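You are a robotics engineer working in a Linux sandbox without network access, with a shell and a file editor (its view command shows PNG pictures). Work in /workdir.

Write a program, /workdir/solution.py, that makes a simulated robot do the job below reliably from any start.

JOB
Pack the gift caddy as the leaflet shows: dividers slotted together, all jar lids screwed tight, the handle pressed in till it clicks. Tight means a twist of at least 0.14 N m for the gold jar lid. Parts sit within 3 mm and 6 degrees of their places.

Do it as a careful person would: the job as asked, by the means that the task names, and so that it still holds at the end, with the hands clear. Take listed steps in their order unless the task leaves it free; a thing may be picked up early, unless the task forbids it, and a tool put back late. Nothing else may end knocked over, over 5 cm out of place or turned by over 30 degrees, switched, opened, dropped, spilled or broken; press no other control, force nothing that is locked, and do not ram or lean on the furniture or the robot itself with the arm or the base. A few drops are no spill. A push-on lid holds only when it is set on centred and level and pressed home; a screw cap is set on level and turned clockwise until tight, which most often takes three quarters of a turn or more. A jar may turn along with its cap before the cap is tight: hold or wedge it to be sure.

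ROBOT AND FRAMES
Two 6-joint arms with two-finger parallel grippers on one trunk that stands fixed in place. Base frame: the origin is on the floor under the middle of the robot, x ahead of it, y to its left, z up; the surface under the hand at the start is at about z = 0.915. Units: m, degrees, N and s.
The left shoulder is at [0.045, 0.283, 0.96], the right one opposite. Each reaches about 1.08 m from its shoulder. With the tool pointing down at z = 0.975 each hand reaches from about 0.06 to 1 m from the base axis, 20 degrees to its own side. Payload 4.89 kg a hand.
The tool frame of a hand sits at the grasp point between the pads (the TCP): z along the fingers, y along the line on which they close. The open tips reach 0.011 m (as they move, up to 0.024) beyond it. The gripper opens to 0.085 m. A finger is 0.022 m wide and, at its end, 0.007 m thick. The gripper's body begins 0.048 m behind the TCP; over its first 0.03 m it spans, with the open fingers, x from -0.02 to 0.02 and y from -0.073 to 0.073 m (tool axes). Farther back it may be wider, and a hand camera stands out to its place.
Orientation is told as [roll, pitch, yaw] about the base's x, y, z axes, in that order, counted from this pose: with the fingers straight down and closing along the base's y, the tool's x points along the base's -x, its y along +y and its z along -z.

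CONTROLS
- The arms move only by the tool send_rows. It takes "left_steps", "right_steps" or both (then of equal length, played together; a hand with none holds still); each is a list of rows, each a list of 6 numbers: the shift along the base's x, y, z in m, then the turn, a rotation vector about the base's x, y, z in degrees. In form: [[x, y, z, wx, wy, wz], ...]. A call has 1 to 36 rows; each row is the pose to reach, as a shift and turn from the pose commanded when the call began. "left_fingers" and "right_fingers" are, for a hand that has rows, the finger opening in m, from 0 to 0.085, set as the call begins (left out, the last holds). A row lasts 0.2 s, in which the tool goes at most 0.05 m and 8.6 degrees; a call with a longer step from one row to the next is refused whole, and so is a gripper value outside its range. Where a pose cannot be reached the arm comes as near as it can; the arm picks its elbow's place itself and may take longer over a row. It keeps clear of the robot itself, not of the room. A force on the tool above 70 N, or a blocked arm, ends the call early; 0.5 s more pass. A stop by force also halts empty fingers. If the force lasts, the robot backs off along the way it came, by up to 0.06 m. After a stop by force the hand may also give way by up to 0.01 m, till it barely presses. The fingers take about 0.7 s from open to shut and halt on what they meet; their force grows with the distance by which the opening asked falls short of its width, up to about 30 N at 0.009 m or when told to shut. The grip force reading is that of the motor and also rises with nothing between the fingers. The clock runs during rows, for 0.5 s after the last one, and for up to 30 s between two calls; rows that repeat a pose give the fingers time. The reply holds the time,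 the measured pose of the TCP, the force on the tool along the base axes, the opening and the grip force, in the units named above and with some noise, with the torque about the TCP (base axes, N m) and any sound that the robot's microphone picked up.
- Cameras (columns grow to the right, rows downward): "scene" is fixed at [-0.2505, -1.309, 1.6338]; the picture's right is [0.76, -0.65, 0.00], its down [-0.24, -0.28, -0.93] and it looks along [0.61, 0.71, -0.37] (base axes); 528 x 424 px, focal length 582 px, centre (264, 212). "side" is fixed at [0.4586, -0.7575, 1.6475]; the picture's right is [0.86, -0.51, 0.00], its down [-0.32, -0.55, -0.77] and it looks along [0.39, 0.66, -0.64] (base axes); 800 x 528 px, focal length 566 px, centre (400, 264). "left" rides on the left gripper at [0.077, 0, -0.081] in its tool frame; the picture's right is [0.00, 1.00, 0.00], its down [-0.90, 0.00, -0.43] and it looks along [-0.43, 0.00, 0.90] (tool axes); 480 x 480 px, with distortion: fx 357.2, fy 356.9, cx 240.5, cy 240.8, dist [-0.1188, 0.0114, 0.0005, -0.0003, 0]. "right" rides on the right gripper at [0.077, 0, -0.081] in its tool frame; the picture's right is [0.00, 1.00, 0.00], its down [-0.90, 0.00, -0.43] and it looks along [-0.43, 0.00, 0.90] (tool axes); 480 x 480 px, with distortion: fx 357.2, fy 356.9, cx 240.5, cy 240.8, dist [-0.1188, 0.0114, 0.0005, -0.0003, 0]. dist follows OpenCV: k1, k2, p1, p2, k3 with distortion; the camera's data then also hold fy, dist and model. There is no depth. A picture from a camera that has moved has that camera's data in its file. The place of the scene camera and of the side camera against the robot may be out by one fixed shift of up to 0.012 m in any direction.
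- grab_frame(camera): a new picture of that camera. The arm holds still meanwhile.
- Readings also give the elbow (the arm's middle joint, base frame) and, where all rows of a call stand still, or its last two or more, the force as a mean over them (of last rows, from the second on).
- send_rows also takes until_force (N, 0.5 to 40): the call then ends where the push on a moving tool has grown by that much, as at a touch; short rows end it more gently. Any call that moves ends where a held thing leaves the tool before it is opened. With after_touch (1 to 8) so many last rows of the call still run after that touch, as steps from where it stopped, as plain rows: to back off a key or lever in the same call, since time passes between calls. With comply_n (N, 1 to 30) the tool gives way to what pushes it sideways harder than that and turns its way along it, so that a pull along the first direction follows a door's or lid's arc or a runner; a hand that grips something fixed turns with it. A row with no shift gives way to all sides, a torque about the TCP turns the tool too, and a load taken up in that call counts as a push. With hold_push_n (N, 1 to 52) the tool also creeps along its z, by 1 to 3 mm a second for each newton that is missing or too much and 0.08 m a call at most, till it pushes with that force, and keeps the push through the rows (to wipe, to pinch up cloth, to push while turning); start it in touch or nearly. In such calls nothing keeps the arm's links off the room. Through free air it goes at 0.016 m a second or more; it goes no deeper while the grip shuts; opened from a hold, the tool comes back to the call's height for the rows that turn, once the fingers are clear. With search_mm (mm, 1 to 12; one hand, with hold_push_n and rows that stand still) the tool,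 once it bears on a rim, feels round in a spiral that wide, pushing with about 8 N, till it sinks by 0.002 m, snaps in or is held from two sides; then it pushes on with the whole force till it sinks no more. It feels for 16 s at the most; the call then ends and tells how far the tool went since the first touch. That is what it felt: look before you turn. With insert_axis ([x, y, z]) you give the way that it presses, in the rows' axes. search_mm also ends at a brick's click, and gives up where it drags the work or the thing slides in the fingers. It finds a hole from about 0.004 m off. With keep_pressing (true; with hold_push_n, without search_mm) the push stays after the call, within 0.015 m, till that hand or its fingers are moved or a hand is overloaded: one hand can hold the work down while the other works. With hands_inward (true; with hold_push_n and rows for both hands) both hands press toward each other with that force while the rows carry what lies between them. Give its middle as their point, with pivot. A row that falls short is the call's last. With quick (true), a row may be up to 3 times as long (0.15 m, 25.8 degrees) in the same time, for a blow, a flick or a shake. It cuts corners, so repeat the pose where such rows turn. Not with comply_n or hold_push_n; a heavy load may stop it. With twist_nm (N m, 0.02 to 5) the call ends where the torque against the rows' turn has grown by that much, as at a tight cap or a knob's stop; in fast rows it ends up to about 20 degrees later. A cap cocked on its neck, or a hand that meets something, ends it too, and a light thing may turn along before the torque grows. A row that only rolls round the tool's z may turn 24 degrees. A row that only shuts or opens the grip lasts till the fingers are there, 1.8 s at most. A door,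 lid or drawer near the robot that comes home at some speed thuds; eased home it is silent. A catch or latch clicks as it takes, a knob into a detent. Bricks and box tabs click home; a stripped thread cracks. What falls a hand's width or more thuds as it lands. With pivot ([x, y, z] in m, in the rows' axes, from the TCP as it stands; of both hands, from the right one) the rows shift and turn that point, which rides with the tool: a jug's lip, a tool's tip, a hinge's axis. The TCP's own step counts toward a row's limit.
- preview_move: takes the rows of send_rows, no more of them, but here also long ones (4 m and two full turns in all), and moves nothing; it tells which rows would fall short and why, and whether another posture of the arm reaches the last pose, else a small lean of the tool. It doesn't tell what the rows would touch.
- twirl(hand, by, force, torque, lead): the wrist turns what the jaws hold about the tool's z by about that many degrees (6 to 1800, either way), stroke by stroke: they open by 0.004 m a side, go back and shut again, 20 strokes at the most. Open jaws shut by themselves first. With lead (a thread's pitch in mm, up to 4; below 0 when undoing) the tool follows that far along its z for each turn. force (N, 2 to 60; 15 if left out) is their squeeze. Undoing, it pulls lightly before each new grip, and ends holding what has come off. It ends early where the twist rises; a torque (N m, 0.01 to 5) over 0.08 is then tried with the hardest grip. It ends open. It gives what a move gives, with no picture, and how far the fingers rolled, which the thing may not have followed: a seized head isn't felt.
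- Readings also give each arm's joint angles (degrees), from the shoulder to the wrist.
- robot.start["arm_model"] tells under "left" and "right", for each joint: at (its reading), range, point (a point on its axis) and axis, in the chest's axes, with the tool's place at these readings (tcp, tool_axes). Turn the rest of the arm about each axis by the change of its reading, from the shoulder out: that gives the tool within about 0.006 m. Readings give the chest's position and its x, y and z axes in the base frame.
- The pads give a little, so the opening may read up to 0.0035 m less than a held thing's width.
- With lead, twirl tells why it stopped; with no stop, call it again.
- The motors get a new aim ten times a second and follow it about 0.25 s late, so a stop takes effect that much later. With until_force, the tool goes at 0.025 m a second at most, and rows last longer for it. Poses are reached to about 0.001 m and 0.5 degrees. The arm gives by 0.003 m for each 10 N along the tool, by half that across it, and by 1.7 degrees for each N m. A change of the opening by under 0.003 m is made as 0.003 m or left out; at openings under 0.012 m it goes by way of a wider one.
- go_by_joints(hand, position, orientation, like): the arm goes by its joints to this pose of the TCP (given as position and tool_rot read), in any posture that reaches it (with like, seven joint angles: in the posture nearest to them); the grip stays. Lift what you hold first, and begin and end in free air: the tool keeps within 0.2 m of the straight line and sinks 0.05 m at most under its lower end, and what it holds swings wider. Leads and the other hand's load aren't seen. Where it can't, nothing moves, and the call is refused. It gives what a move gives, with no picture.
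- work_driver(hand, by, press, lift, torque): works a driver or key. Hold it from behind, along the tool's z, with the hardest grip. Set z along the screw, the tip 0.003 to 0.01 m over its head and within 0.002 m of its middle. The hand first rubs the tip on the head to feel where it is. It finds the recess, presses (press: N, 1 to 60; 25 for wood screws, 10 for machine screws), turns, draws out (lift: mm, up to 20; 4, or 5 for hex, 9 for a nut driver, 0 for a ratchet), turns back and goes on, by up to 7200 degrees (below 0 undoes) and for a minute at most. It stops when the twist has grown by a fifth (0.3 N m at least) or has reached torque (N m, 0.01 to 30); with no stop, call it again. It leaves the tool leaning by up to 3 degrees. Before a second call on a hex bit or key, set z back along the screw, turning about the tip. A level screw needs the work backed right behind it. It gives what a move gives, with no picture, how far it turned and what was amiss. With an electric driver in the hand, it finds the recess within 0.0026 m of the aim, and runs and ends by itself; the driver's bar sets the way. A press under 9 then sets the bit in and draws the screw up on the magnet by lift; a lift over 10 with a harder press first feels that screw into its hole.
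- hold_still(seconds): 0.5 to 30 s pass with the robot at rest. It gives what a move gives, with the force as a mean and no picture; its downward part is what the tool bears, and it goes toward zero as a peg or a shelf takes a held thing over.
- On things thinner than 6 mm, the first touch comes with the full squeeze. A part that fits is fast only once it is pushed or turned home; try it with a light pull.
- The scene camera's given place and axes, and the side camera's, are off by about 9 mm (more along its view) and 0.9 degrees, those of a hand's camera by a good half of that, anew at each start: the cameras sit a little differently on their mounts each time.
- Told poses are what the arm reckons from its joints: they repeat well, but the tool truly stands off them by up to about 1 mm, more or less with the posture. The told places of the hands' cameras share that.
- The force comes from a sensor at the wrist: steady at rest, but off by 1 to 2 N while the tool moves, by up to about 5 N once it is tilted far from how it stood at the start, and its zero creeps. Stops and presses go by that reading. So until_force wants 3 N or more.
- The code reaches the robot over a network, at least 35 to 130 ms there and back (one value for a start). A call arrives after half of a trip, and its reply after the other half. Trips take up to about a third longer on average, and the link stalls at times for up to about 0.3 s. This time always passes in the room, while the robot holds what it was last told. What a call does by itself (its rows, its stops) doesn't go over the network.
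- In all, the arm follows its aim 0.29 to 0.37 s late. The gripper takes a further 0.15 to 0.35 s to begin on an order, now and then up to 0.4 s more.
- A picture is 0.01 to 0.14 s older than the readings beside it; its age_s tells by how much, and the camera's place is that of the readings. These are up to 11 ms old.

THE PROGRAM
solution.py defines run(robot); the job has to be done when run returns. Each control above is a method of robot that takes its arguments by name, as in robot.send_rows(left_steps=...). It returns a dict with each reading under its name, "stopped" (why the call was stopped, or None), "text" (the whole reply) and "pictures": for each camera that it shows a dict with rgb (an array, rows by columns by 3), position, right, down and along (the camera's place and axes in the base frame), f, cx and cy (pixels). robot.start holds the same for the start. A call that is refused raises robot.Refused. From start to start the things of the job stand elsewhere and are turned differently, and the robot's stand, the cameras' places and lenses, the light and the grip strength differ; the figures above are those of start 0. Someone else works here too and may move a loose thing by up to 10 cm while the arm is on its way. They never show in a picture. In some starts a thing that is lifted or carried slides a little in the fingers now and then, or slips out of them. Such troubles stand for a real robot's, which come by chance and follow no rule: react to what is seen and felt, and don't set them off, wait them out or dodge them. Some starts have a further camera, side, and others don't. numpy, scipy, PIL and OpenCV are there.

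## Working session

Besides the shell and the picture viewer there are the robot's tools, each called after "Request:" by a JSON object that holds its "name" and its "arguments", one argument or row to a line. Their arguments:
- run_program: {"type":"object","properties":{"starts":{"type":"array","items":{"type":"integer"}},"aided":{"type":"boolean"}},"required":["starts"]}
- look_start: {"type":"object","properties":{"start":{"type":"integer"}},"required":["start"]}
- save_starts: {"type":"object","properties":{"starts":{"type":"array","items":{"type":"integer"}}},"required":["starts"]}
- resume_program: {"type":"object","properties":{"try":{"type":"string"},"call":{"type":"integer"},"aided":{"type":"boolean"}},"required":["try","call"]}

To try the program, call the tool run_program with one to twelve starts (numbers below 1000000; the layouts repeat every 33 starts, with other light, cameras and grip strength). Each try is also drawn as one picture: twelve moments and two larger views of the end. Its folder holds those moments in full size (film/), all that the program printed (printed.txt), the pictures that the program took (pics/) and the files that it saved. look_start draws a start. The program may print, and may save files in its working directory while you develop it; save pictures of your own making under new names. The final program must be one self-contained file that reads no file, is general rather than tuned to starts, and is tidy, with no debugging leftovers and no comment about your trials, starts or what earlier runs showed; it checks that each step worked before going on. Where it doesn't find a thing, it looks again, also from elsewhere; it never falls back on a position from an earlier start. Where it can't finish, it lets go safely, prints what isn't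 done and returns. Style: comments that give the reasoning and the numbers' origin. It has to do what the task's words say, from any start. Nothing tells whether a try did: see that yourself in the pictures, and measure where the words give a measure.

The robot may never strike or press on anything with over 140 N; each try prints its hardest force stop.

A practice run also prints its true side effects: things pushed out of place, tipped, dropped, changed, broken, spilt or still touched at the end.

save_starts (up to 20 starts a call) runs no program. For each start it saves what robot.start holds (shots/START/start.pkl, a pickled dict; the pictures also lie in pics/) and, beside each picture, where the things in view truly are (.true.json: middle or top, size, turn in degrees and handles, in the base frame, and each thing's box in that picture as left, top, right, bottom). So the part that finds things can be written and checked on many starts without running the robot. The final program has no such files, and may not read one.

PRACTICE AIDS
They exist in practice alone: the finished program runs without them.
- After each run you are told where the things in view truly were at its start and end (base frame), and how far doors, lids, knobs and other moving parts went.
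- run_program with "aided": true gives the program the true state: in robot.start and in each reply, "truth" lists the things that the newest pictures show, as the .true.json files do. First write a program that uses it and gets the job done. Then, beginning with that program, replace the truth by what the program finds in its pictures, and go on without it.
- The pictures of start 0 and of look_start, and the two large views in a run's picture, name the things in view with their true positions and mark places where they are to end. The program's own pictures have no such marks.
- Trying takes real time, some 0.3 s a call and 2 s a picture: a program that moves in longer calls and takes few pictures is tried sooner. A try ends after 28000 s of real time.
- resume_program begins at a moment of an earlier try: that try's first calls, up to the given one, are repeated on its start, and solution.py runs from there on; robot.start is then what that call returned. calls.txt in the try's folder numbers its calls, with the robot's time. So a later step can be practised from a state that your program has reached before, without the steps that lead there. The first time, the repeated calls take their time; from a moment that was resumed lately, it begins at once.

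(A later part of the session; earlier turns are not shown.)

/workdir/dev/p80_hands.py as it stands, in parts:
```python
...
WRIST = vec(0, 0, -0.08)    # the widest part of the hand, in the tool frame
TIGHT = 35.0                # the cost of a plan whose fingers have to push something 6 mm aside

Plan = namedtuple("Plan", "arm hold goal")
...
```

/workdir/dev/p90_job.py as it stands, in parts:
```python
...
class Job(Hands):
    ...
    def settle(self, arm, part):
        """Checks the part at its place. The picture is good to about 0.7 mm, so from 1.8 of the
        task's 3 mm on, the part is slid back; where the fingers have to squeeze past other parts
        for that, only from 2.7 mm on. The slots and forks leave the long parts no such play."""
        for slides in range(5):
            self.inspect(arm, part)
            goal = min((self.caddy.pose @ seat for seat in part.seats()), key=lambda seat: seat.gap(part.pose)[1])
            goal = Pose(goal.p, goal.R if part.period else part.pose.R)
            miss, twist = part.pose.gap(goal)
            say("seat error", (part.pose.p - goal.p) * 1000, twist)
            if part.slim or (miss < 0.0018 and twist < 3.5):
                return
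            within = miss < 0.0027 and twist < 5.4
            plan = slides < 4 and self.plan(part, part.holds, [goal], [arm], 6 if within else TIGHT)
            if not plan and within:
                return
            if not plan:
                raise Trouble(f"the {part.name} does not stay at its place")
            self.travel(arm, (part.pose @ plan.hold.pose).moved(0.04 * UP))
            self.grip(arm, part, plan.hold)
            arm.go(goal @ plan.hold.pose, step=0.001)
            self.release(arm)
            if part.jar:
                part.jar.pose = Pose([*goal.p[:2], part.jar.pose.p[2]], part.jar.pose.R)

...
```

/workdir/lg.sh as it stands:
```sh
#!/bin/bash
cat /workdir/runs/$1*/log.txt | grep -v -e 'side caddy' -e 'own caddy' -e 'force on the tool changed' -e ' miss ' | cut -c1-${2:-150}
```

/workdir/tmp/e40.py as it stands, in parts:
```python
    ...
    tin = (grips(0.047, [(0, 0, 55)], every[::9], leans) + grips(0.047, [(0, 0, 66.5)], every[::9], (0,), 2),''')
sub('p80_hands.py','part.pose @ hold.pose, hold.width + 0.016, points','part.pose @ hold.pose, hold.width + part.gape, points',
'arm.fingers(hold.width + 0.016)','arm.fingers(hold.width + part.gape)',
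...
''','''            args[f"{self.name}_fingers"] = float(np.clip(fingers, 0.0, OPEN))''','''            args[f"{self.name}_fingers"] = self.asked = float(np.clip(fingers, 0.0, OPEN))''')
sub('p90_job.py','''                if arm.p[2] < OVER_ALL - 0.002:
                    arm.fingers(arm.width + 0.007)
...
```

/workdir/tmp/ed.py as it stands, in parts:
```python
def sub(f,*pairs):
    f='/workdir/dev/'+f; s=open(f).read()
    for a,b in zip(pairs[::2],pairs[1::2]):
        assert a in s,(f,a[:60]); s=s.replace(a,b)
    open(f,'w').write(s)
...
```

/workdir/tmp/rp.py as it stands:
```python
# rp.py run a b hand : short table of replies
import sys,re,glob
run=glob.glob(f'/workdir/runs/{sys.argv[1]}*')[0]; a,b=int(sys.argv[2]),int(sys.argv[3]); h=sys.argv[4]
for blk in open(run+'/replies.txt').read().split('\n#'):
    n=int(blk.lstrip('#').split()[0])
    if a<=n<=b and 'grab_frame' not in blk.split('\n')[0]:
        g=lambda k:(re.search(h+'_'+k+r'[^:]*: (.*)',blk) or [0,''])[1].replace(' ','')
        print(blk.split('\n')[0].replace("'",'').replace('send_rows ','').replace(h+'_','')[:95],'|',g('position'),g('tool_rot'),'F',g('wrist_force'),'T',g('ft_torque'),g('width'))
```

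Request:
{"name": "resume_program", "arguments": {
  "try": "035_start144",
  "call": 590,
  "aided": true
}}

```text
start 144: the program ran to its end; ended at 1511 s after 98 calls; force stops 0; side effects: none; picture: runs/037_start144/film.png
truly, at the start (base frame, m): pine gift caddy middle [0.779, 0.195, 0.983], turned -62.0 degrees; long card divider middle [0.901, 0.597, 0.945], turned -84.0 degrees; short card divider middle [0.834, 0.66, 0.945], turned -84.0 degrees; short card divider middle [0.779, 0.654, 0.945], turned -84.0 degrees; short card divider middle [0.724, 0.649, 0.945], turned -84.0 degrees; strawberry jam jar middle [0.831, -0.239, 0.957], turned -81.0 degrees; apricot jam jar middle [0.81, -0.1, 0.957], turned -81.0 degrees; blueberry jam jar middle [0.849, -0.336, 0.957], turned -89.0 degrees; mint jelly jar middle [0.821, -0.169, 0.957], turned -81.0 degrees; maple syrup bottle middle [0.89, -0.123, 0.97], turned -81.0 degrees; blue tea tin middle [0.777, 0.508, 0.962], turned -84.0 degrees; teal cocoa tin middle [0.853, 0.516, 0.962], turned -84.0 degrees; honey bottle middle [0.931, -0.293, 0.97], turned 20.0 degrees; gold jar lid middle [0.739, -0.111, 0.93], turned -81.0 degrees; gold jar lid middle [0.75, -0.181, 0.93], turned -81.0 degrees; gold jar lid middle [0.76, -0.25, 0.93], turned -81.0 degrees
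truly, at the end (base frame, m): pine gift caddy middle [0.586, 0.028, 0.983], turned 89.0 degrees; long card divider middle [0.586, 0.028, 0.944], turned 89.0 degrees; short card divider middle [0.586, 0.028, 0.944], turned 179.0 degrees; short card divider middle [0.588, 0.088, 0.944], turned 179.0 degrees; short card divider middle [0.586, -0.032, 0.944], turned 179.0 degrees; strawberry jam jar middle [0.615, -0.062, 0.956], turned -52.0 degrees; apricot jam jar middle [0.616, -0.003, 0.956], turned -56.0 degrees; blueberry jam jar middle [0.618, 0.059, 0.956], turned -51.0 degrees; mint jelly jar middle [0.617, 0.118, 0.956], turned -125.0 degrees; maple syrup bottle middle [0.555, -0.063, 0.969], turned -101.0 degrees; blue tea tin middle [0.555, -0.002, 0.961], turned 179.0 degrees; teal cocoa tin middle [0.556, 0.057, 0.961], turned -91.0 degrees; honey bottle middle [0.556, 0.118, 0.969], turned 61.0 degrees; gold jar lid middle [0.615, -0.062, 0.986], turned 13.0 degrees; gold jar lid middle [0.617, 0.118, 0.986], turned 91.0 degrees; gold jar lid middle [0.616, -0.003, 0.986], turned 66.0 degrees
Not done: handle (None)
```

```bash
cd /workdir; ./lg.sh 037 230 | grep -v '^#[0-9]* *STOP'
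```

```text
#0 ==== case 4 (-1.3, 2.5)
#3 packed cocoa tin r=0.84 [0.5558 0.0597 0.9218] 89.2 t0.1 err [-1.2  0.7 -2. ] 0.2 tilt 0
#3 truth [('apricot j', [0.617, -0.001, 0.956], 0), ('blueberry', [0.617, 0.058, 0.956], 0), ('blue tea ', [0.556, -0.002, 0.961], 0), ('teal coco', [0.557, 0.059, 0.961], 0)]
#3 seat error [-1.3  2.5  0. ] 0.0000
#3 plan cocoa tin 6.0100 right [89. -0.  0.  0.] [89. -0.  0.  0.] 0
#10 grip cocoa tin 0.0469 t 1353.8000
#16 packed cocoa tin r=0.75 [0.555  0.0564 0.9223] 89.5 t0.0 err [-1.  -0.6 -1.5] 0.5 tilt 0
#16 truth [('apricot j', [0.617, -0.001, 0.956], 0), ('blueberry', [0.617, 0.058, 0.956], 0), ('blue tea ', [0.556, -0.002, 0.961], 0), ('teal coco', [0.556, 0.057, 0.961], 0)]
#16 seat error [-0.4789 -2.2631  0.    ] 0.0433
#16 fault None
#16 ==== case 5 (2.8, 0.5)
#18 packed tea tin r=0.80 [ 0.5553 -0.0018  0.9221] 89.1 t0.0 err [-0.7  0.2 -1.6] 0.1 tilt 0
#18 truth [('apricot j', [0.617, -0.001, 0.956], 0), ('blueberry', [0.617, 0.058, 0.956], 0), ('blue tea ', [0.556, -0.002, 0.961], 0), ('teal coco', [0.556, 0.057, 0.961], 0)]
#18 seat error [2.8 0.5 0. ] 0.0000
#18 plan tea tin 9.5500 right [89. -0.  0.  0.] [89. -0.  0.  0.] 0
#24 grip tea tin 0.0469 t 1373.1000
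#30 packed tea tin r=0.75 [ 0.5543 -0.0029  0.9229] 89.5 t0.1 err [-0.7 -0.8 -0.8] 0.5 tilt 0
#30 truth [('apricot j', [0.617, -0.001, 0.956], 0), ('blueberry', [0.617, 0.058, 0.956], 0), ('blue tea ', [0.555, -0.002, 0.961], 0), ('teal coco', [0.556, 0.057, 0.961], 0)]
#30 seat error [-0.5829 -1.7493  0.    ] 0.0311
#30 plan tea tin 3.6400 right [89.  0. -0.  0.] [89. -0. -0.  0.] 0
#36 grip tea tin 0.0469 t 1390.5000
#42 packed tea tin r=0.66 [ 0.5538 -0.0021  0.9237] 89.0 t0.4 err [-1.1  0.1 -0.1] 0.0 tilt 0
#42 truth [('apricot j', [0.617, -0.001, 0.956], 0), ('blueberry', [0.617, 0.058, 0.956], 0), ('blue tea ', [0.555, -0.002, 0.961], 0), ('teal coco', [0.556, 0.057, 0.961], 0)]
#42 seat error [-1.1589 -0.9717  0.    ] 0.4537
#42 fault None
#42 ==== case 14 (0.5, -2.9)
#44 packed lid 3 r=0.84 [0.6164 0.058  0.9784] 89.4 t0.0 err [-0.6 59.  -1.3] 22.4 tilt 0
#44 truth [('apricot j', [0.617, -0.001, 0.956], 0), ('blueberry', [0.617, 0.058, 0.956], 0), ('blue tea ', [0.555, -0.002, 0.961], 0), ('teal coco', [0.556, 0.057, 0.961], 0)]
#44 seat error [ 0.5 -2.9  0. ] 0.0000
#44 plan lid 3 4.1700 right [39. -0. -0.  0.] [39. -0. -0.  0.] 0
#50 grip lid 3 0.0459 t 1411.0000
#56 packed lid 3 r=0.82 [0.6173 0.0593 0.9784] 89.3 t0.1 err [  0.2 -58.7  -1.3] -1.7 tilt 0
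#56 truth [('apricot j', [0.617, -0.001, 0.956], 0), ('blueberry', [0.618, 0.059, 0.956], 0), ('blue tea ', [0.555, -0.002, 0.961], 0), ('teal coco', [0.556, 0.057, 0.961], 0)]
#56 seat error [0.9679 0.8778 0.    ] 0.0000
#56 fault None
#56 ==== case 7 (2.9, 0)
#59 packed honey r=0.83 [0.5568 0.1196 0.922 ] 89.5 t0.1 err [-0.2  0.6 -1.8] 30.5 tilt 0
#59 truth [('apricot j', [0.617, -0.001, 0.956], 0), ('blueberry', [0.618, 0.059, 0.956], 0), ('blue tea ', [0.555, -0.002, 0.961], 0), ('teal coco', [0.556, 0.057, 0.961], 0)]
#59 seat error [2.9 0.  0. ] 0.0000
#59 plan honey 3.0100 right [39. -0. -0.  0.] [39. -0. -0.  0.] 0
#65 grip honey 0.0241 t 1442.4000
#71 packed honey r=0.55 [0.5505 0.1254 0.9222] 87.6 t0.3 err [ 0.3 -0.6 -1.6] 27.6 tilt 0
#71 truth [('apricot j', [0.617, -0.001, 0.956], 0), ('blueberry', [0.618, 0.059, 0.956], 0), ('blue tea ', [0.555, -0.002, 0.961], 0), ('teal coco', [0.556, 0.057, 0.961], 0)]
#71 seat error [-5.7632  6.8571  0.    ] 0.0000
#71 plan honey 3.0000 right [38.  0. -0.  0.] [38.  0. -0.  0.] 0
#77 grip honey 0.0241 t 1468.1000
#83 packed honey r=0.84 [0.5556 0.1178 0.9222] 87.6 t0.2 err [-0.4 -0.  -1.6] 26.6 tilt 0
#83 truth [('apricot j', [0.617, -0.001, 0.956], 0), ('blueberry', [0.618, 0.059, 0.956], 0), ('blue tea ', [0.555, -0.002, 0.961], 0), ('teal coco', [0.556, 0.057, 0.961], 0)]
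#83 seat error [-0.818 -0.826  0.   ] 0.0000
#83 fault None
#83 ==== case 13 (2.9, 0)
#85 packed lid 2 r=0.67 [ 0.6163 -0.0009  0.9778] 90.6 t0.1 err [-0.7  0.1 -1.9] 23.6 tilt 0
#85 truth [('apricot j', [0.617, -0.001, 0.956], 0), ('blueberry', [0.618, 0.059, 0.956], 0), ('blue tea ', [0.555, -0.002, 0.961], 0), ('teal coco', [0.556, 0.057, 0.961], 0)]
#85 seat error [2.9 0.  0. ] 0.0000
#85 plan lid 2 0.1200 right [40. -0.  0.  0.] [40. -0.  0.  0.] 0
#91 grip lid 2 0.0462 t 1497.6000
#97 packed lid 2 r=0.73 [ 0.615  -0.0031  0.979 ] 90.5 t0.4 err [-0.9 -0.1 -0.7] 24.5 tilt 0
#97 truth [('apricot j', [0.616, -0.003, 0.956], 0), ('blueberry', [0.618, 0.059, 0.956], 0), ('blue tea ', [0.555, -0.002, 0.961], 0), ('teal coco', [0.556, 0.057, 0.961], 0)]
#97 seat error [-0.5509 -1.5078  0.    ] 0.0000
#97 fault None
```

```bash
cd /workdir; python tmp/rp.py 037 59 84 right | cut -c1-200
```

```text
60 {steps: 25} | [0.5595,0.1193,1.0896] [0.1,0.0,39.3] F [1.0,-0.3,-0.3] T [0.07,0.13,-0.01] 0.0847
61 {steps: 2} | [0.5592,0.1192,1.062] [0.1,0.0,39.3] F [1.0,-0.2,0.1] T [0.03,0.14,0.01] 0.0847
62 {steps: 2, fingers: 0.0326} | [0.5592,0.1192,1.0624] [0.1,0.0,39.5] F [0.9,-0.2,-0.7] T [0.05,0.13,0.0] 0.0333
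63 {steps: 2, until_force: 5} | [0.5593,0.1191,1.0479] [0.1,0.0,39.5] F [1.1,0.1,-0.4] T [-0.01,0.15,0.0] 0.0333
64 {steps: 9, until_force: 4.0} | [0.5597,0.1182,1.0222] [-0.4,0.1,39.5] F [1.2,-0.4,0.3] T [0.08,0.18,0.0] 0.0333
65 {steps: 2, fingers: 0.0116} | [0.5597,0.1182,1.0224] [-0.5,0.1,39.5] F [0.8,-0.7,0.5] T [0.08,0.09,0.0] 0.0241
66 {steps: 5} | [0.5562,0.1185,1.0225] [-0.1,-0.1,39.5] F [1.9,-0.3,-0.5] T [0.05,0.09,0.0] 0.0241
67 {steps: 2, fingers: 0.0311} | [0.5561,0.1186,1.0225] [-0.1,-0.1,39.5] F [0.9,0.2,-0.7] T [0.03,0.16,-0.01] 0.0309
68 {steps: 5} | [0.556,0.1184,1.0474] [-0.1,-0.1,39.5] F [1.2,-0.4,-0.6] T [0.06,0.18,-0.02] 0.0309
69 {steps: 3} | [0.5556,0.1184,1.0901] [-0.1,-0.1,39.5] F [0.6,-0.4,-0.3] T [0.07,0.09,-0.02] 0.0309
70 {steps: 25, fingers: 0.085} | [0.5559,0.0735,1.0899] [0.2,0.0,-90.4] F [0.8,-0.3,-0.4] T [0.05,0.12,0.0] 0.0853
72 {steps: 24} | [0.5504,0.1253,1.0902] [0.2,0.1,37.6] F [0.9,-1.2,-0.2] T [0.18,0.12,-0.02] 0.0853
73 {steps: 2} | [0.5507,0.1253,1.0624] [0.2,0.2,37.6] F [1.3,0.0,-0.3] T [0.01,0.18,0.0] 0.0853
74 {steps: 2, fingers: 0.0326} | [0.5504,0.1258,1.0622] [0.1,0.2,37.6] F [1.0,-0.1,-0.5] T [0.03,0.15,-0.01] 0.0326
75 {steps: 2, until_force: 5} | [0.5508,0.125,1.0477] [0.1,0.2,37.6] F [1.5,-0.1,0.3] T [0.04,0.23,0.0] 0.0326
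76 {steps: 9, until_force: 4.0} | [0.5503,0.1256,1.0222] [0.1,0.2,37.6] F [1.1,-1.0,-0.6] T [0.15,0.16,0.01] 0.0323
77 {steps: 2, fingers: 0.0116} | [0.5504,0.1256,1.0224] [0.1,-0.4,37.6] F [1.1,-0.8,0.2] T [0.19,0.1,-0.01] 0.0241
78 {steps: 13} | [0.5561,0.1182,1.0225] [-0.2,0.1,37.6] F [1.0,-0.8,-0.3] T [0.03,0.18,-0.01] 0.0241
79 {steps: 2, fingers: 0.0311} | [0.5561,0.1183,1.0225] [-0.2,0.1,37.6] F [1.1,-0.4,-0.3] T [0.07,0.17,-0.01] 0.0309
80 {steps: 5} | [0.556,0.1185,1.047] [-0.2,0.1,37.6] F [1.1,-0.8,-0.9] T [0.12,0.15,-0.02] 0.0309
81 {steps: 3} | [0.5559,0.1182,1.0901] [-0.2,0.1,37.6] F [1.2,-0.9,-0.1] T [0.15,0.17,-0.03] 0.0309
82 {steps: 24, fingers: 0.085} | [0.5558,0.0729,1.0904] [-0.2,0.1,-90.2] F [1.1,-0.5,-0.6] T [0.08,0.17,-0.01] 0.0853
84 {steps: 6, fingers: 0.085} | [0.6163,-0.0474,1.0987] [0.0,-0.2,-90.7] F [0.9,-0.4,-0.6] T [0.06,0.15,-0.01] 0.0853
```

```bash
cd /workdir/tmp; cat > e42.py <<'EOF'
from ed import *
sub('p90_job.py','[arm], 6 if within else TIGHT)','[arm], SNUG if within else TIGHT)')
sub('p80_hands.py','''TIGHT = 35.0                # the cost of a plan whose fingers have to push something 6 mm aside
''','''SNUG = 9.0                  # the cost of a plan whose fingers graze something,
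TIGHT = 35.0                # and of one whose fingers have to push it 6 mm aside
''')
EOF
python e42.py; cd ..; ./build.sh 99
```

```text
(no output)
```

Request:
{"name": "run_program", "arguments": {
  "starts": [150,151,152,153,154,155,156,157,158,159,160,161]
}}

```text
start 150: the program ran to its end; ended at 1695 s after 719 calls; force stops 0; side effects: none; picture: runs/038_start150/film.png
truly, at the start (base frame, m): pine gift caddy middle [0.801, 0.087, 0.983], turned -109.0 degrees; long card divider middle [0.868, 0.46, 0.945], turned -98.0 degrees; short card divider middle [0.819, 0.538, 0.945], turned -98.0 degrees; short card divider middle [0.764, 0.546, 0.945], turned -98.0 degrees; short card divider middle [0.71, 0.554, 0.945], turned -98.0 degrees; strawberry jam jar middle [0.839, -0.335, 0.957], turned -83.0 degrees; apricot jam jar middle [0.822, -0.196, 0.957], turned -83.0 degrees; blueberry jam jar middle [0.934, -0.487, 0.938], turned -176.0 degrees; mint jelly jar middle [0.831, -0.265, 0.957], turned -83.0 degrees; maple syrup bottle middle [0.902, -0.221, 0.97], turned -83.0 degrees; blue tea tin middle [0.726, 0.405, 0.962], turned -98.0 degrees; teal cocoa tin middle [0.801, 0.394, 0.962], turned -98.0 degrees; honey bottle middle [0.849, -0.397, 0.97], turned 16.0 degrees; gold jar lid middle [0.751, -0.204, 0.93], turned -83.0 degrees; gold jar lid middle [0.759, -0.274, 0.93], turned -83.0 degrees; gold jar lid middle [0.767, -0.343, 0.93], turned -83.0 degrees
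truly, at the end (base frame, m): pine gift caddy middle [0.586, 0.03, 0.983], turned 90.0 degrees; long card divider middle [0.586, 0.03, 0.944], turned 90.0 degrees; short card divider middle [0.586, 0.09, 0.944], turned -180.0 degrees; short card divider middle [0.586, 0.03, 0.944], turned 180.0 degrees; short card divider middle [0.586, -0.03, 0.944], turned 180.0 degrees; strawberry jam jar middle [0.616, -0.061, 0.956], turned -49.0 degrees; apricot jam jar middle [0.617, 0.0, 0.956], turned -69.0 degrees; blueberry jam jar middle [0.616, 0.061, 0.956], turned -132.0 degrees; mint jelly jar middle [0.616, 0.12, 0.956], turned -112.0 degrees; maple syrup bottle middle [0.556, -0.061, 0.969], turned -93.0 degrees; blue tea tin middle [0.556, 0.0, 0.961], turned 180.0 degrees; teal cocoa tin middle [0.554, 0.06, 0.961], turned -90.0 degrees; honey bottle middle [0.555, 0.12, 0.969], turned 64.0 degrees; gold jar lid middle [0.616, -0.061, 0.986], turned 62.0 degrees; gold jar lid middle [0.617, 0.0, 0.986], turned 69.0 degrees; gold jar lid middle [0.616, 0.061, 0.986], turned 53.0 degrees
The caddy is packed.

start 151: the program ran to its end; ended at 1376 s after 576 calls; force stops 0; side effects: none; picture: runs/038_start151/film.png
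truly, at the start (base frame, m): pine gift caddy middle [0.751, 0.002, 0.983], turned 141.0 degrees; long card divider middle [0.877, 0.403, 0.945], turned -101.0 degrees; short card divider middle [0.832, 0.483, 0.945], turned -101.0 degrees; short card divider middle [0.778, 0.494, 0.945], turned -101.0 degrees; short card divider middle [0.723, 0.504, 0.945], turned -101.0 degrees; strawberry jam jar middle [0.842, -0.37, 0.957], turned -88.0 degrees; apricot jam jar middle [0.839, -0.23, 0.957], turned -88.0 degrees; blueberry jam jar middle [0.852, -0.537, 0.938], turned -173.0 degrees; mint jelly jar middle [0.841, -0.3, 0.957], turned -88.0 degrees; maple syrup bottle middle [0.916, -0.263, 0.97], turned -88.0 degrees; blue tea tin middle [0.733, 0.355, 0.962], turned -101.0 degrees; teal cocoa tin middle [0.808, 0.34, 0.962], turned -101.0 degrees; honey bottle middle [0.923, -0.445, 0.97], turned -9.0 degrees; gold jar lid middle [0.767, -0.232, 0.93], turned -88.0 degrees; gold jar lid middle [0.769, -0.302, 0.93], turned -88.0 degrees; gold jar lid middle [0.77, -0.372, 0.93], turned -88.0 degrees
truly, at the end (base frame, m): pine gift caddy middle [0.586, 0.029, 0.983], turned 90.0 degrees; long card divider middle [0.586, 0.03, 0.944], turned 90.0 degrees; short card divider middle [0.587, 0.09, 0.944], turned 180.0 degrees; short card divider middle [0.586, 0.029, 0.944], turned -180.0 degrees; short card divider middle [0.586, -0.031, 0.944], turned -180.0 degrees; strawberry jam jar middle [0.615, -0.059, 0.956], turned -49.0 degrees; apricot jam jar middle [0.617, -0.002, 0.956], turned -55.0 degrees; blueberry jam jar middle [0.616, 0.061, 0.956], turned -146.0 degrees; mint jelly jar middle [0.618, 0.119, 0.956], turned -120.0 degrees; maple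 syrup bottle middle [0.556, -0.062, 0.969], turned -99.0 degrees; blue tea tin middle [0.556, -0.001, 0.961], turned 180.0 degrees; teal cocoa tin middle [0.555, 0.059, 0.961], turned -90.0 degrees; honey bottle middle [0.556, 0.12, 0.969], turned 40.0 degrees; gold jar lid middle [0.616, 0.061, 0.986], turned 45.0 degrees; gold jar lid middle [0.615, -0.059, 0.986], turned 75.0 degrees; gold jar lid middle [0.617, -0.002, 0.986], turned 56.0 degrees
The caddy is packed.

start 152: the program ran to its end; ended at 1489 s after 657 calls; force stops 0; side effects: none; picture: runs/038_start152/film.png
truly, at the start (base frame, m): pine gift caddy middle [0.825, 0.19, 0.983], turned -90.0 degrees; long card divider middle [0.872, 0.53, 0.945], turned -92.0 degrees; short card divider middle [0.814, 0.602, 0.945], turned -92.0 degrees; short card divider middle [0.759, 0.603, 0.945], turned -92.0 degrees; short card divider middle [0.704, 0.605, 0.945], turned -92.0 degrees; strawberry jam jar middle [0.821, -0.306, 0.957], turned -92.0 degrees; apricot jam jar middle [0.827, -0.166, 0.957], turned -92.0 degrees; blueberry jam jar middle [0.82, -0.411, 0.957], turned 118.0 degrees; mint jelly jar middle [0.824, -0.236, 0.957], turned -92.0 degrees; maple syrup bottle middle [0.902, -0.204, 0.97], turned -92.0 degrees; blue tea tin middle [0.738, 0.459, 0.962], turned -92.0 degrees; teal cocoa tin middle [0.814, 0.457, 0.962], turned -92.0 degrees; honey bottle middle [0.896, -0.344, 0.97], turned -92.0 degrees; gold jar lid middle [0.755, -0.163, 0.93], turned -92.0 degrees; gold jar lid middle [0.752, -0.233, 0.93], turned -92.0 degrees; gold jar lid middle [0.749, -0.303, 0.93], turned -92.0 degrees
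truly, at the end (base frame, m): pine gift caddy middle [0.586, 0.032, 0.983], turned 90.0 degrees; long card divider middle [0.586, 0.032, 0.944], turned 90.0 degrees; short card divider middle [0.585, 0.092, 0.944], turned -180.0 degrees; short card divider middle [0.586, 0.032, 0.944], turned -180.0 degrees; short card divider middle [0.586, -0.028, 0.944], turned -180.0 degrees; strawberry jam jar middle [0.616, -0.059, 0.956], turned -66.0 degrees; apricot jam jar middle [0.617, 0.003, 0.956], turned -65.0 degrees; blueberry jam jar middle [0.617, 0.063, 0.956], turned 165.0 degrees; mint jelly jar middle [0.615, 0.121, 0.956], turned -124.0 degrees; maple syrup bottle middle [0.556, -0.059, 0.969], turned -111.0 degrees; blue tea tin middle [0.556, 0.002, 0.961], turned -180.0 degrees; teal cocoa tin middle [0.554, 0.062, 0.961], turned -90.0 degrees; honey bottle middle [0.555, 0.122, 0.969], turned -52.0 degrees; gold jar lid middle [0.617, 0.063, 0.986], turned 33.0 degrees; gold jar lid middle [0.616, -0.059, 0.986], turned -1.0 degrees; gold jar lid middle [0.617, 0.003, 0.986], turned 41.0 degrees
The caddy is packed.

start 153: the program ran to its end; ended at 1821 s after 744 calls; force stops 0; side effects: none; picture: runs/038_start153/film.png
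truly, at the start (base frame, m): pine gift caddy middle [0.776, 0.077, 0.983], turned 35.0 degrees; long card divider middle [0.907, 0.476, 0.945], turned -95.0 degrees; short card divider middle [0.853, 0.551, 0.945], turned -95.0 degrees; short card divider middle [0.798, 0.555, 0.945], turned -95.0 degrees; short card divider middle [0.743, 0.56, 0.945], turned -95.0 degrees; strawberry jam jar middle [0.826, -0.337, 0.957], turned -93.0 degrees; apricot jam jar middle [0.833, -0.197, 0.957], turned -93.0 degrees; blueberry jam jar middle [0.823, -0.407, 0.957], turned -93.0 degrees; mint jelly jar middle [0.83, -0.267, 0.957], turned -93.0 degrees; maple syrup bottle middle [0.907, -0.236, 0.97], turned -93.0 degrees; blue tea tin middle [0.769, 0.412, 0.962], turned -95.0 degrees; teal cocoa tin middle [0.845, 0.406, 0.962], turned -95.0 degrees; honey bottle middle [0.9, -0.376, 0.97], turned -93.0 degrees; gold jar lid middle [0.761, -0.194, 0.93], turned -93.0 degrees; gold jar lid middle [0.758, -0.264, 0.93], turned -93.0 degrees; gold jar lid middle [0.754, -0.333, 0.93], turned -93.0 degrees
truly, at the end (base frame, m): pine gift caddy middle [0.587, 0.03, 0.983], turned 90.0 degrees; long card divider middle [0.587, 0.03, 0.944], turned -90.0 degrees; short card divider middle [0.587, 0.09, 0.944], turned -179.0 degrees; short card divider middle [0.587, 0.03, 0.944], turned -179.0 degrees; short card divider middle [0.588, -0.03, 0.944], turned -180.0 degrees; strawberry jam jar middle [0.618, -0.06, 0.956], turned -66.0 degrees; apricot jam jar middle [0.617, 0.001, 0.956], turned -77.0 degrees; blueberry jam jar middle [0.616, 0.061, 0.956], turned -47.0 degrees; mint jelly jar middle [0.618, 0.121, 0.956], turned -143.0 degrees; maple syrup bottle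 middle [0.556, -0.061, 0.969], turned -103.0 degrees; blue tea tin middle [0.557, 0.001, 0.961], turned -180.0 degrees; teal cocoa tin middle [0.557, 0.06, 0.961], turned -90.0 degrees; honey bottle middle [0.555, 0.12, 0.969], turned -43.0 degrees; gold jar lid middle [0.618, -0.06, 0.986], turned 15.0 degrees; gold jar lid middle [0.616, 0.061, 0.986], turned 41.0 degrees; gold jar lid middle [0.617, 0.001, 0.986], turned 71.0 degrees
The caddy is packed.

start 154: the program ran to its end; ended at 1484 s after 644 calls; force stops 0; side effects: none; picture: runs/038_start154/film.png
truly, at the start (base frame, m): pine gift caddy middle [0.726, 0.125, 0.983], turned -154.0 degrees; long card divider middle [0.894, 0.47, 0.945], turned -91.0 degrees; short card divider middle [0.835, 0.541, 0.945], turned -91.0 degrees; short card divider middle [0.78, 0.542, 0.945], turned -91.0 degrees; short card divider middle [0.725, 0.543, 0.945], turned -91.0 degrees; strawberry jam jar middle [0.848, -0.32, 0.957], turned -88.0 degrees; apricot jam jar middle [0.844, -0.181, 0.957], turned -88.0 degrees; blueberry jam jar middle [0.85, -0.39, 0.957], turned -88.0 degrees; mint jelly jar middle [0.846, -0.25, 0.957], turned -88.0 degrees; maple syrup bottle middle [0.921, -0.213, 0.97], turned -88.0 degrees; blue tea tin middle [0.761, 0.398, 0.962], turned -91.0 degrees; teal cocoa tin middle [0.837, 0.396, 0.962], turned -91.0 degrees; honey bottle middle [0.925, -0.353, 0.97], turned -88.0 degrees; gold jar lid middle [0.772, -0.183, 0.93], turned -88.0 degrees; gold jar lid middle [0.774, -0.253, 0.93], turned -88.0 degrees; gold jar lid middle [0.776, -0.323, 0.93], turned -88.0 degrees
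truly, at the end (base frame, m): pine gift caddy middle [0.586, 0.028, 0.983], turned 90.0 degrees; long card divider middle [0.587, 0.028, 0.944], turned 90.0 degrees; short card divider middle [0.587, 0.087, 0.944], turned 180.0 degrees; short card divider middle [0.587, 0.027, 0.944], turned -180.0 degrees; short card divider middle [0.587, -0.033, 0.944], turned 180.0 degrees; strawberry jam jar middle [0.618, -0.062, 0.956], turned -61.0 degrees; apricot jam jar middle [0.617, -0.001, 0.956], turned -70.0 degrees; blueberry jam jar middle [0.617, 0.057, 0.956], turned -39.0 degrees; mint jelly jar middle [0.618, 0.118, 0.956], turned -121.0 degrees; maple syrup bottle middle [0.556, -0.063, 0.969], turned -98.0 degrees; blue tea tin middle [0.556, -0.003, 0.961], turned 180.0 degrees; teal cocoa tin middle [0.556, 0.057, 0.961], turned -90.0 degrees; honey bottle middle [0.556, 0.119, 0.969], turned -49.0 degrees; gold jar lid middle [0.617, -0.001, 0.986], turned 14.0 degrees; gold jar lid middle [0.617, 0.057, 0.986], turned 44.0 degrees; gold jar lid middle [0.618, -0.062, 0.986], turned 79.0 degrees
The caddy is packed.

start 155: the program ran to its end; ended at 1470 s after 624 calls; force stops 0; side effects: none; picture: runs/038_start155/film.png
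truly, at the start (base frame, m): pine gift caddy middle [0.741, 0.144, 0.983], turned 92.0 degrees; long card divider middle [0.869, 0.512, 0.945], turned -96.0 degrees; short card divider middle [0.816, 0.588, 0.945], turned -96.0 degrees; short card divider middle [0.761, 0.593, 0.945], turned -96.0 degrees; short card divider middle [0.706, 0.599, 0.945], turned -96.0 degrees; strawberry jam jar middle [0.834, -0.316, 0.957], turned -91.0 degrees; apricot jam jar middle [0.837, -0.176, 0.957], turned -91.0 degrees; blueberry jam jar middle [0.853, -0.401, 0.957], turned 25.0 degrees; mint jelly jar middle [0.836, -0.246, 0.957], turned -91.0 degrees; maple syrup bottle middle [0.912, -0.213, 0.97], turned -91.0 degrees; blue tea tin middle [0.73, 0.451, 0.962], turned -96.0 degrees; teal cocoa tin middle [0.806, 0.443, 0.962], turned -96.0 degrees; honey bottle middle [0.922, -0.377, 0.97], turned -88.0 degrees; gold jar lid middle [0.765, -0.175, 0.93], turned -91.0 degrees; gold jar lid middle [0.764, -0.245, 0.93], turned -91.0 degrees; gold jar lid middle [0.686, -0.287, 0.921], turned 89.0 degrees
truly, at the end (base frame, m): pine gift caddy middle [0.585, 0.032, 0.983], turned 90.0 degrees; long card divider middle [0.585, 0.032, 0.944], turned 90.0 degrees; short card divider middle [0.586, 0.092, 0.944], turned -180.0 degrees; short card divider middle [0.585, -0.028, 0.944], turned 180.0 degrees; short card divider middle [0.586, 0.032, 0.944], turned 180.0 degrees; strawberry jam jar middle [0.617, -0.058, 0.956], turned -58.0 degrees; apricot jam jar middle [0.616, 0.001, 0.956], turned -74.0 degrees; blueberry jam jar middle [0.616, 0.062, 0.956], turned 64.0 degrees; mint jelly jar middle [0.617, 0.122, 0.956], turned -121.0 degrees; maple syrup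 bottle middle [0.555, -0.057, 0.969], turned -102.0 degrees; blue tea tin middle [0.555, 0.002, 0.961], turned -180.0 degrees; teal cocoa tin middle [0.555, 0.062, 0.961], turned -90.0 degrees; honey bottle middle [0.556, 0.123, 0.969], turned -39.0 degrees; gold jar lid middle [0.617, -0.058, 0.986], turned 6.0 degrees; gold jar lid middle [0.617, 0.122, 0.986], turned 96.0 degrees; gold jar lid middle [0.616, 0.001, 0.986], turned -139.0 degrees
The caddy is packed.

start 156: the program ran to its end; ended at 1580 s after 697 calls; force stops 0; side effects: none; picture: runs/038_start156/film.png
truly, at the start (base frame, m): pine gift caddy middle [0.768, 0.18, 0.983], turned -169.0 degrees; long card divider middle [0.87, 0.559, 0.945], turned -92.0 degrees; short card divider middle [0.812, 0.631, 0.945], turned -92.0 degrees; short card divider middle [0.757, 0.632, 0.945], turned -92.0 degrees; short card divider middle [0.702, 0.634, 0.945], turned -92.0 degrees; strawberry jam jar middle [0.844, -0.264, 0.957], turned -91.0 degrees; apricot jam jar middle [0.846, -0.124, 0.957], turned -91.0 degrees; blueberry jam jar middle [0.843, -0.334, 0.957], turned -91.0 degrees; mint jelly jar middle [0.845, -0.194, 0.957], turned -91.0 degrees; maple syrup bottle middle [0.921, -0.16, 0.97], turned -91.0 degrees; blue tea tin middle [0.735, 0.488, 0.962], turned -92.0 degrees; teal cocoa tin middle [0.811, 0.485, 0.962], turned -92.0 degrees; honey bottle middle [0.908, -0.361, 0.97], turned 112.0 degrees; gold jar lid middle [0.774, -0.123, 0.93], turned -91.0 degrees; gold jar lid middle [0.773, -0.193, 0.93], turned -91.0 degrees; gold jar lid middle [0.772, -0.263, 0.93], turned -91.0 degrees
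truly, at the end (base frame, m): pine gift caddy middle [0.586, 0.031, 0.983], turned 90.0 degrees; long card divider middle [0.586, 0.031, 0.944], turned 90.0 degrees; short card divider middle [0.587, 0.031, 0.944], turned 180.0 degrees; short card divider middle [0.586, -0.028, 0.944], turned 180.0 degrees; short card divider middle [0.587, 0.091, 0.944], turned -180.0 degrees; strawberry jam jar middle [0.618, -0.059, 0.956], turned -61.0 degrees; apricot jam jar middle [0.617, 0.001, 0.956], turned -74.0 degrees; blueberry jam jar middle [0.617, 0.061, 0.956], turned -53.0 degrees; mint jelly jar middle [0.617, 0.121, 0.956], turned -133.0 degrees; maple syrup bottle middle [0.556, -0.059, 0.969], turned -101.0 degrees; blue tea tin middle [0.555, 0.002, 0.961], turned 180.0 degrees; teal cocoa tin middle [0.556, 0.061, 0.961], turned 180.0 degrees; honey bottle middle [0.556, 0.122, 0.969], turned 163.0 degrees; gold jar lid middle [0.617, 0.121, 0.986], turned 85.0 degrees; gold jar lid middle [0.617, 0.001, 0.986], turned 13.0 degrees; gold jar lid middle [0.617, 0.061, 0.986], turned 42.0 degrees
The caddy is packed.

start 157: the program ran to its end; ended at 1535 s after 676 calls; force stops 0; side effects: none; picture: runs/038_start157/film.png
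truly, at the start (base frame, m): pine gift caddy middle [0.729, 0.102, 0.983], turned -130.0 degrees; long card divider middle [0.915, 0.485, 0.945], turned -91.0 degrees; short card divider middle [0.857, 0.556, 0.945], turned -91.0 degrees; short card divider middle [0.802, 0.557, 0.945], turned -91.0 degrees; short card divider middle [0.747, 0.558, 0.945], turned -91.0 degrees; strawberry jam jar middle [0.841, -0.369, 0.957], turned -92.0 degrees; apricot jam jar middle [0.845, -0.23, 0.957], turned -92.0 degrees; blueberry jam jar middle [0.839, -0.439, 0.957], turned -92.0 degrees; mint jelly jar middle [0.843, -0.299, 0.957], turned -92.0 degrees; maple syrup bottle middle [0.92, -0.266, 0.97], turned -92.0 degrees; blue tea tin middle [0.782, 0.413, 0.962], turned -91.0 degrees; teal cocoa tin middle [0.858, 0.411, 0.962], turned -91.0 degrees; honey bottle middle [0.927, -0.448, 0.97], turned -80.0 degrees; gold jar lid middle [0.773, -0.228, 0.93], turned -92.0 degrees; gold jar lid middle [0.771, -0.298, 0.93], turned -92.0 degrees; gold jar lid middle [0.769, -0.368, 0.93], turned -92.0 degrees
truly, at the end (base frame, m): pine gift caddy middle [0.587, 0.032, 0.983], turned 90.0 degrees; long card divider middle [0.587, 0.032, 0.944], turned -90.0 degrees; short card divider middle [0.588, 0.033, 0.944], turned -180.0 degrees; short card divider middle [0.587, 0.093, 0.944], turned -180.0 degrees; short card divider middle [0.588, -0.028, 0.944], turned -180.0 degrees; strawberry jam jar middle [0.617, -0.057, 0.956], turned -51.0 degrees; apricot jam jar middle [0.617, 0.003, 0.956], turned -66.0 degrees; blueberry jam jar middle [0.617, 0.063, 0.956], turned -43.0 degrees; mint jelly jar middle [0.617, 0.123, 0.956], turned -120.0 degrees; maple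 syrup bottle middle [0.558, -0.059, 0.969], turned -102.0 degrees; blue tea tin middle [0.556, 0.001, 0.961], turned 180.0 degrees; teal cocoa tin middle [0.557, 0.063, 0.961], turned -90.0 degrees; honey bottle middle [0.557, 0.124, 0.969], turned -30.0 degrees; gold jar lid middle [0.617, -0.057, 0.986], turned 6.0 degrees; gold jar lid middle [0.617, 0.003, 0.986], turned 73.0 degrees; gold jar lid middle [0.617, 0.123, 0.986], turned 102.0 degrees
The caddy is packed.

start 158: the program ran to its end; ended at 1540 s after 637 calls; force stops 0; side effects: none; picture: runs/038_start158/film.png
truly, at the start (base frame, m): pine gift caddy middle [0.79, 0.194, 0.983], turned -178.0 degrees; long card divider middle [0.875, 0.535, 0.945], turned -94.0 degrees; short card divider middle [0.819, 0.609, 0.945], turned -94.0 degrees; short card divider middle [0.764, 0.612, 0.945], turned -94.0 degrees; short card divider middle [0.709, 0.616, 0.945], turned -94.0 degrees; strawberry jam jar middle [0.839, -0.279, 0.957], turned -82.0 degrees; apricot jam jar middle [0.821, -0.14, 0.957], turned -82.0 degrees; blueberry jam jar middle [0.859, -0.382, 0.957], turned 10.0 degrees; mint jelly jar middle [0.83, -0.21, 0.957], turned -82.0 degrees; maple syrup bottle middle [0.901, -0.165, 0.97], turned -82.0 degrees; blue tea tin middle [0.738, 0.469, 0.962], turned -94.0 degrees; teal cocoa tin middle [0.814, 0.464, 0.962], turned -94.0 degrees; honey bottle middle [0.928, -0.37, 0.97], turned -156.0 degrees; gold jar lid middle [0.749, -0.15, 0.93], turned -82.0 degrees; gold jar lid middle [0.759, -0.219, 0.93], turned -82.0 degrees; gold jar lid middle [0.768, -0.288, 0.93], turned -82.0 degrees
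truly, at the end (base frame, m): pine gift caddy middle [0.586, 0.031, 0.983], turned 90.0 degrees; long card divider middle [0.587, 0.031, 0.944], turned 90.0 degrees; short card divider middle [0.587, 0.091, 0.944], turned -180.0 degrees; short card divider middle [0.587, -0.029, 0.944], turned -180.0 degrees; short card divider middle [0.587, 0.031, 0.944], turned 180.0 degrees; strawberry jam jar middle [0.618, -0.061, 0.956], turned -52.0 degrees; apricot jam jar middle [0.617, 0.0, 0.956], turned -60.0 degrees; blueberry jam jar middle [0.618, 0.061, 0.956], turned 52.0 degrees; mint jelly jar middle [0.617, 0.121, 0.956], turned -136.0 degrees; maple syrup bottle middle [0.557, -0.061, 0.969], turned -102.0 degrees; blue tea tin middle [0.556, -0.001, 0.961], turned 180.0 degrees; teal cocoa tin middle [0.556, 0.06, 0.961], turned -90.0 degrees; honey bottle middle [0.555, 0.122, 0.969], turned -106.0 degrees; gold jar lid middle [0.617, 0.121, 0.986], turned 88.0 degrees; gold jar lid middle [0.618, 0.061, 0.986], turned 74.0 degrees; gold jar lid middle [0.617, 0.0, 0.986], turned 73.0 degrees
The caddy is packed.

start 159: the program ran to its end; ended at 1369 s after 611 calls; force stops 0; side effects: none; picture: runs/038_start159/film.png
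truly, at the start (base frame, m): pine gift caddy middle [0.838, 0.076, 0.983], turned -90.0 degrees; long card divider middle [0.885, 0.387, 0.945], turned -85.0 degrees; short card divider middle [0.82, 0.452, 0.945], turned -85.0 degrees; short card divider middle [0.765, 0.447, 0.945], turned -85.0 degrees; short card divider middle [0.71, 0.443, 0.945], turned -85.0 degrees; strawberry jam jar middle [0.83, -0.443, 0.957], turned -88.0 degrees; apricot jam jar middle [0.824, -0.303, 0.957], turned -88.0 degrees; blueberry jam jar middle [0.833, -0.513, 0.957], turned -88.0 degrees; mint jelly jar middle [0.827, -0.373, 0.957], turned -88.0 degrees; maple syrup bottle middle [0.901, -0.335, 0.97], turned -88.0 degrees; blue tea tin middle [0.76, 0.301, 0.962], turned -85.0 degrees; teal cocoa tin middle [0.836, 0.307, 0.962], turned -85.0 degrees; honey bottle middle [0.907, -0.475, 0.97], turned -88.0 degrees; gold jar lid middle [0.752, -0.307, 0.93], turned -88.0 degrees; gold jar lid middle [0.755, -0.376, 0.93], turned -88.0 degrees; gold jar lid middle [0.758, -0.446, 0.93], turned -88.0 degrees
truly, at the end (base frame, m): pine gift caddy middle [0.585, 0.029, 0.983], turned 90.0 degrees; long card divider middle [0.585, 0.028, 0.944], turned 90.0 degrees; short card divider middle [0.585, 0.089, 0.944], turned 180.0 degrees; short card divider middle [0.585, 0.029, 0.944], turned 180.0 degrees; short card divider middle [0.585, -0.032, 0.944], turned 180.0 degrees; strawberry jam jar middle [0.615, -0.061, 0.956], turned -48.0 degrees; apricot jam jar middle [0.615, -0.002, 0.956], turned -62.0 degrees; blueberry jam jar middle [0.615, 0.058, 0.956], turned -38.0 degrees; mint jelly jar middle [0.615, 0.119, 0.956], turned -106.0 degrees; maple syrup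 bottle middle [0.555, -0.062, 0.969], turned -118.0 degrees; blue tea tin middle [0.554, -0.002, 0.961], turned -180.0 degrees; teal cocoa tin middle [0.555, 0.059, 0.961], turned -90.0 degrees; honey bottle middle [0.554, 0.118, 0.969], turned -38.0 degrees; gold jar lid middle [0.615, -0.061, 0.986], turned 66.0 degrees; gold jar lid middle [0.615, -0.002, 0.986], turned 76.0 degrees; gold jar lid middle [0.615, 0.058, 0.986], turned 78.0 degrees
The caddy is packed.

start 160: the program ran to its end; ended at 1855 s after 774 calls; force stops 1, the hardest at 78 N; side effects: none; picture: runs/038_start160/film.png
truly, at the start (base frame, m): pine gift caddy middle [0.819, 0.175, 0.983], turned -91.0 degrees; long card divider middle [0.903, 0.483, 0.945], turned -92.0 degrees; short card divider middle [0.845, 0.555, 0.945], turned -92.0 degrees; short card divider middle [0.79, 0.557, 0.945], turned -92.0 degrees; short card divider middle [0.735, 0.559, 0.945], turned -92.0 degrees; strawberry jam jar middle [0.826, -0.351, 0.957], turned -88.0 degrees; apricot jam jar middle [0.821, -0.211, 0.957], turned -88.0 degrees; blueberry jam jar middle [0.828, -0.421, 0.957], turned -88.0 degrees; mint jelly jar middle [0.824, -0.281, 0.957], turned -88.0 degrees; maple syrup bottle middle [0.898, -0.243, 0.97], turned -88.0 degrees; blue tea tin middle [0.768, 0.412, 0.962], turned -92.0 degrees; teal cocoa tin middle [0.844, 0.41, 0.962], turned -92.0 degrees; honey bottle middle [0.903, -0.383, 0.97], turned -88.0 degrees; gold jar lid middle [0.749, -0.213, 0.93], turned -88.0 degrees; gold jar lid middle [0.752, -0.283, 0.93], turned -88.0 degrees; gold jar lid middle [0.754, -0.353, 0.93], turned -88.0 degrees
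truly, at the end (base frame, m): pine gift caddy middle [0.597, 0.03, 0.983], turned 104.0 degrees; long card divider middle [0.611, -0.228, 0.916], turned -104.0 degrees; short card divider middle [0.582, 0.088, 0.944], turned -166.0 degrees; short card divider middle [0.696, 0.102, 0.916], turned 128.0 degrees; short card divider middle [0.597, 0.03, 0.944], turned -166.0 degrees; strawberry jam jar middle [0.65, -0.051, 0.956], turned -42.0 degrees; apricot jam jar middle [0.633, 0.009, 0.956], turned -86.0 degrees; blueberry jam jar middle [0.618, 0.067, 0.956], turned -27.0 degrees; mint jelly jar middle [0.604, 0.125, 0.956], turned -115.0 degrees; maple syrup bottle middle [0.591, -0.065, 0.969], turned -84.0 degrees; blue tea tin middle [0.575, -0.007, 0.961], turned -166.0 degrees; teal cocoa tin middle [0.56, 0.051, 0.961], turned -76.0 degrees; honey bottle middle [0.545, 0.11, 0.969], turned -34.0 degrees; gold jar lid middle [0.633, 0.009, 0.986], turned -42.0 degrees; gold jar lid middle [0.604, 0.125, 0.986], turned -21.0 degrees; gold jar lid middle [0.618, 0.067, 0.986], turned 90.0 degrees
The caddy is packed.

start 161: the program ran to its end; ended at 1457 s after 621 calls; force stops 0; side effects: none; picture: runs/038_start161/film.png
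truly, at the start (base frame, m): pine gift caddy middle [0.734, 0.317, 0.983], turned 160.0 degrees; long card divider middle [0.914, 0.683, 0.945], turned -91.0 degrees; short card divider middle [0.855, 0.754, 0.945], turned -91.0 degrees; short card divider middle [0.8, 0.755, 0.945], turned -91.0 degrees; short card divider middle [0.745, 0.756, 0.945], turned -91.0 degrees; strawberry jam jar middle [0.832, -0.16, 0.957], turned -90.0 degrees; apricot jam jar middle [0.832, -0.02, 0.957], turned -90.0 degrees; blueberry jam jar middle [0.832, -0.23, 0.957], turned -90.0 degrees; mint jelly jar middle [0.832, -0.09, 0.957], turned -90.0 degrees; maple syrup bottle middle [0.908, -0.055, 0.97], turned -90.0 degrees; blue tea tin middle [0.78, 0.61, 0.962], turned -91.0 degrees; teal cocoa tin middle [0.856, 0.609, 0.962], turned -91.0 degrees; honey bottle middle [0.903, -0.215, 0.97], turned 128.0 degrees; gold jar lid middle [0.76, -0.02, 0.93], turned -90.0 degrees; gold jar lid middle [0.76, -0.09, 0.93], turned -90.0 degrees; gold jar lid middle [0.76, -0.16, 0.93], turned -90.0 degrees
truly, at the end (base frame, m): pine gift caddy middle [0.586, 0.032, 0.983], turned 90.0 degrees; long card divider middle [0.586, 0.032, 0.944], turned -90.0 degrees; short card divider middle [0.587, 0.032, 0.944], turned -180.0 degrees; short card divider middle [0.587, 0.092, 0.944], turned -180.0 degrees; short card divider middle [0.586, -0.028, 0.944], turned 180.0 degrees; strawberry jam jar middle [0.617, -0.059, 0.956], turned -72.0 degrees; apricot jam jar middle [0.617, 0.003, 0.956], turned -79.0 degrees; blueberry jam jar middle [0.617, 0.061, 0.956], turned -47.0 degrees; mint jelly jar middle [0.617, 0.121, 0.956], turned -127.0 degrees; maple syrup bottle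 middle [0.555, -0.059, 0.969], turned -103.0 degrees; blue tea tin middle [0.556, 0.002, 0.961], turned -180.0 degrees; teal cocoa tin middle [0.556, 0.062, 0.961], turned -90.0 degrees; honey bottle middle [0.556, 0.123, 0.969], turned 168.0 degrees; gold jar lid middle [0.617, 0.061, 0.986], turned 27.0 degrees; gold jar lid middle [0.617, 0.003, 0.986], turned 18.0 degrees; gold jar lid middle [0.617, -0.059, 0.986], turned 4.0 degrees
The caddy is packed.
```

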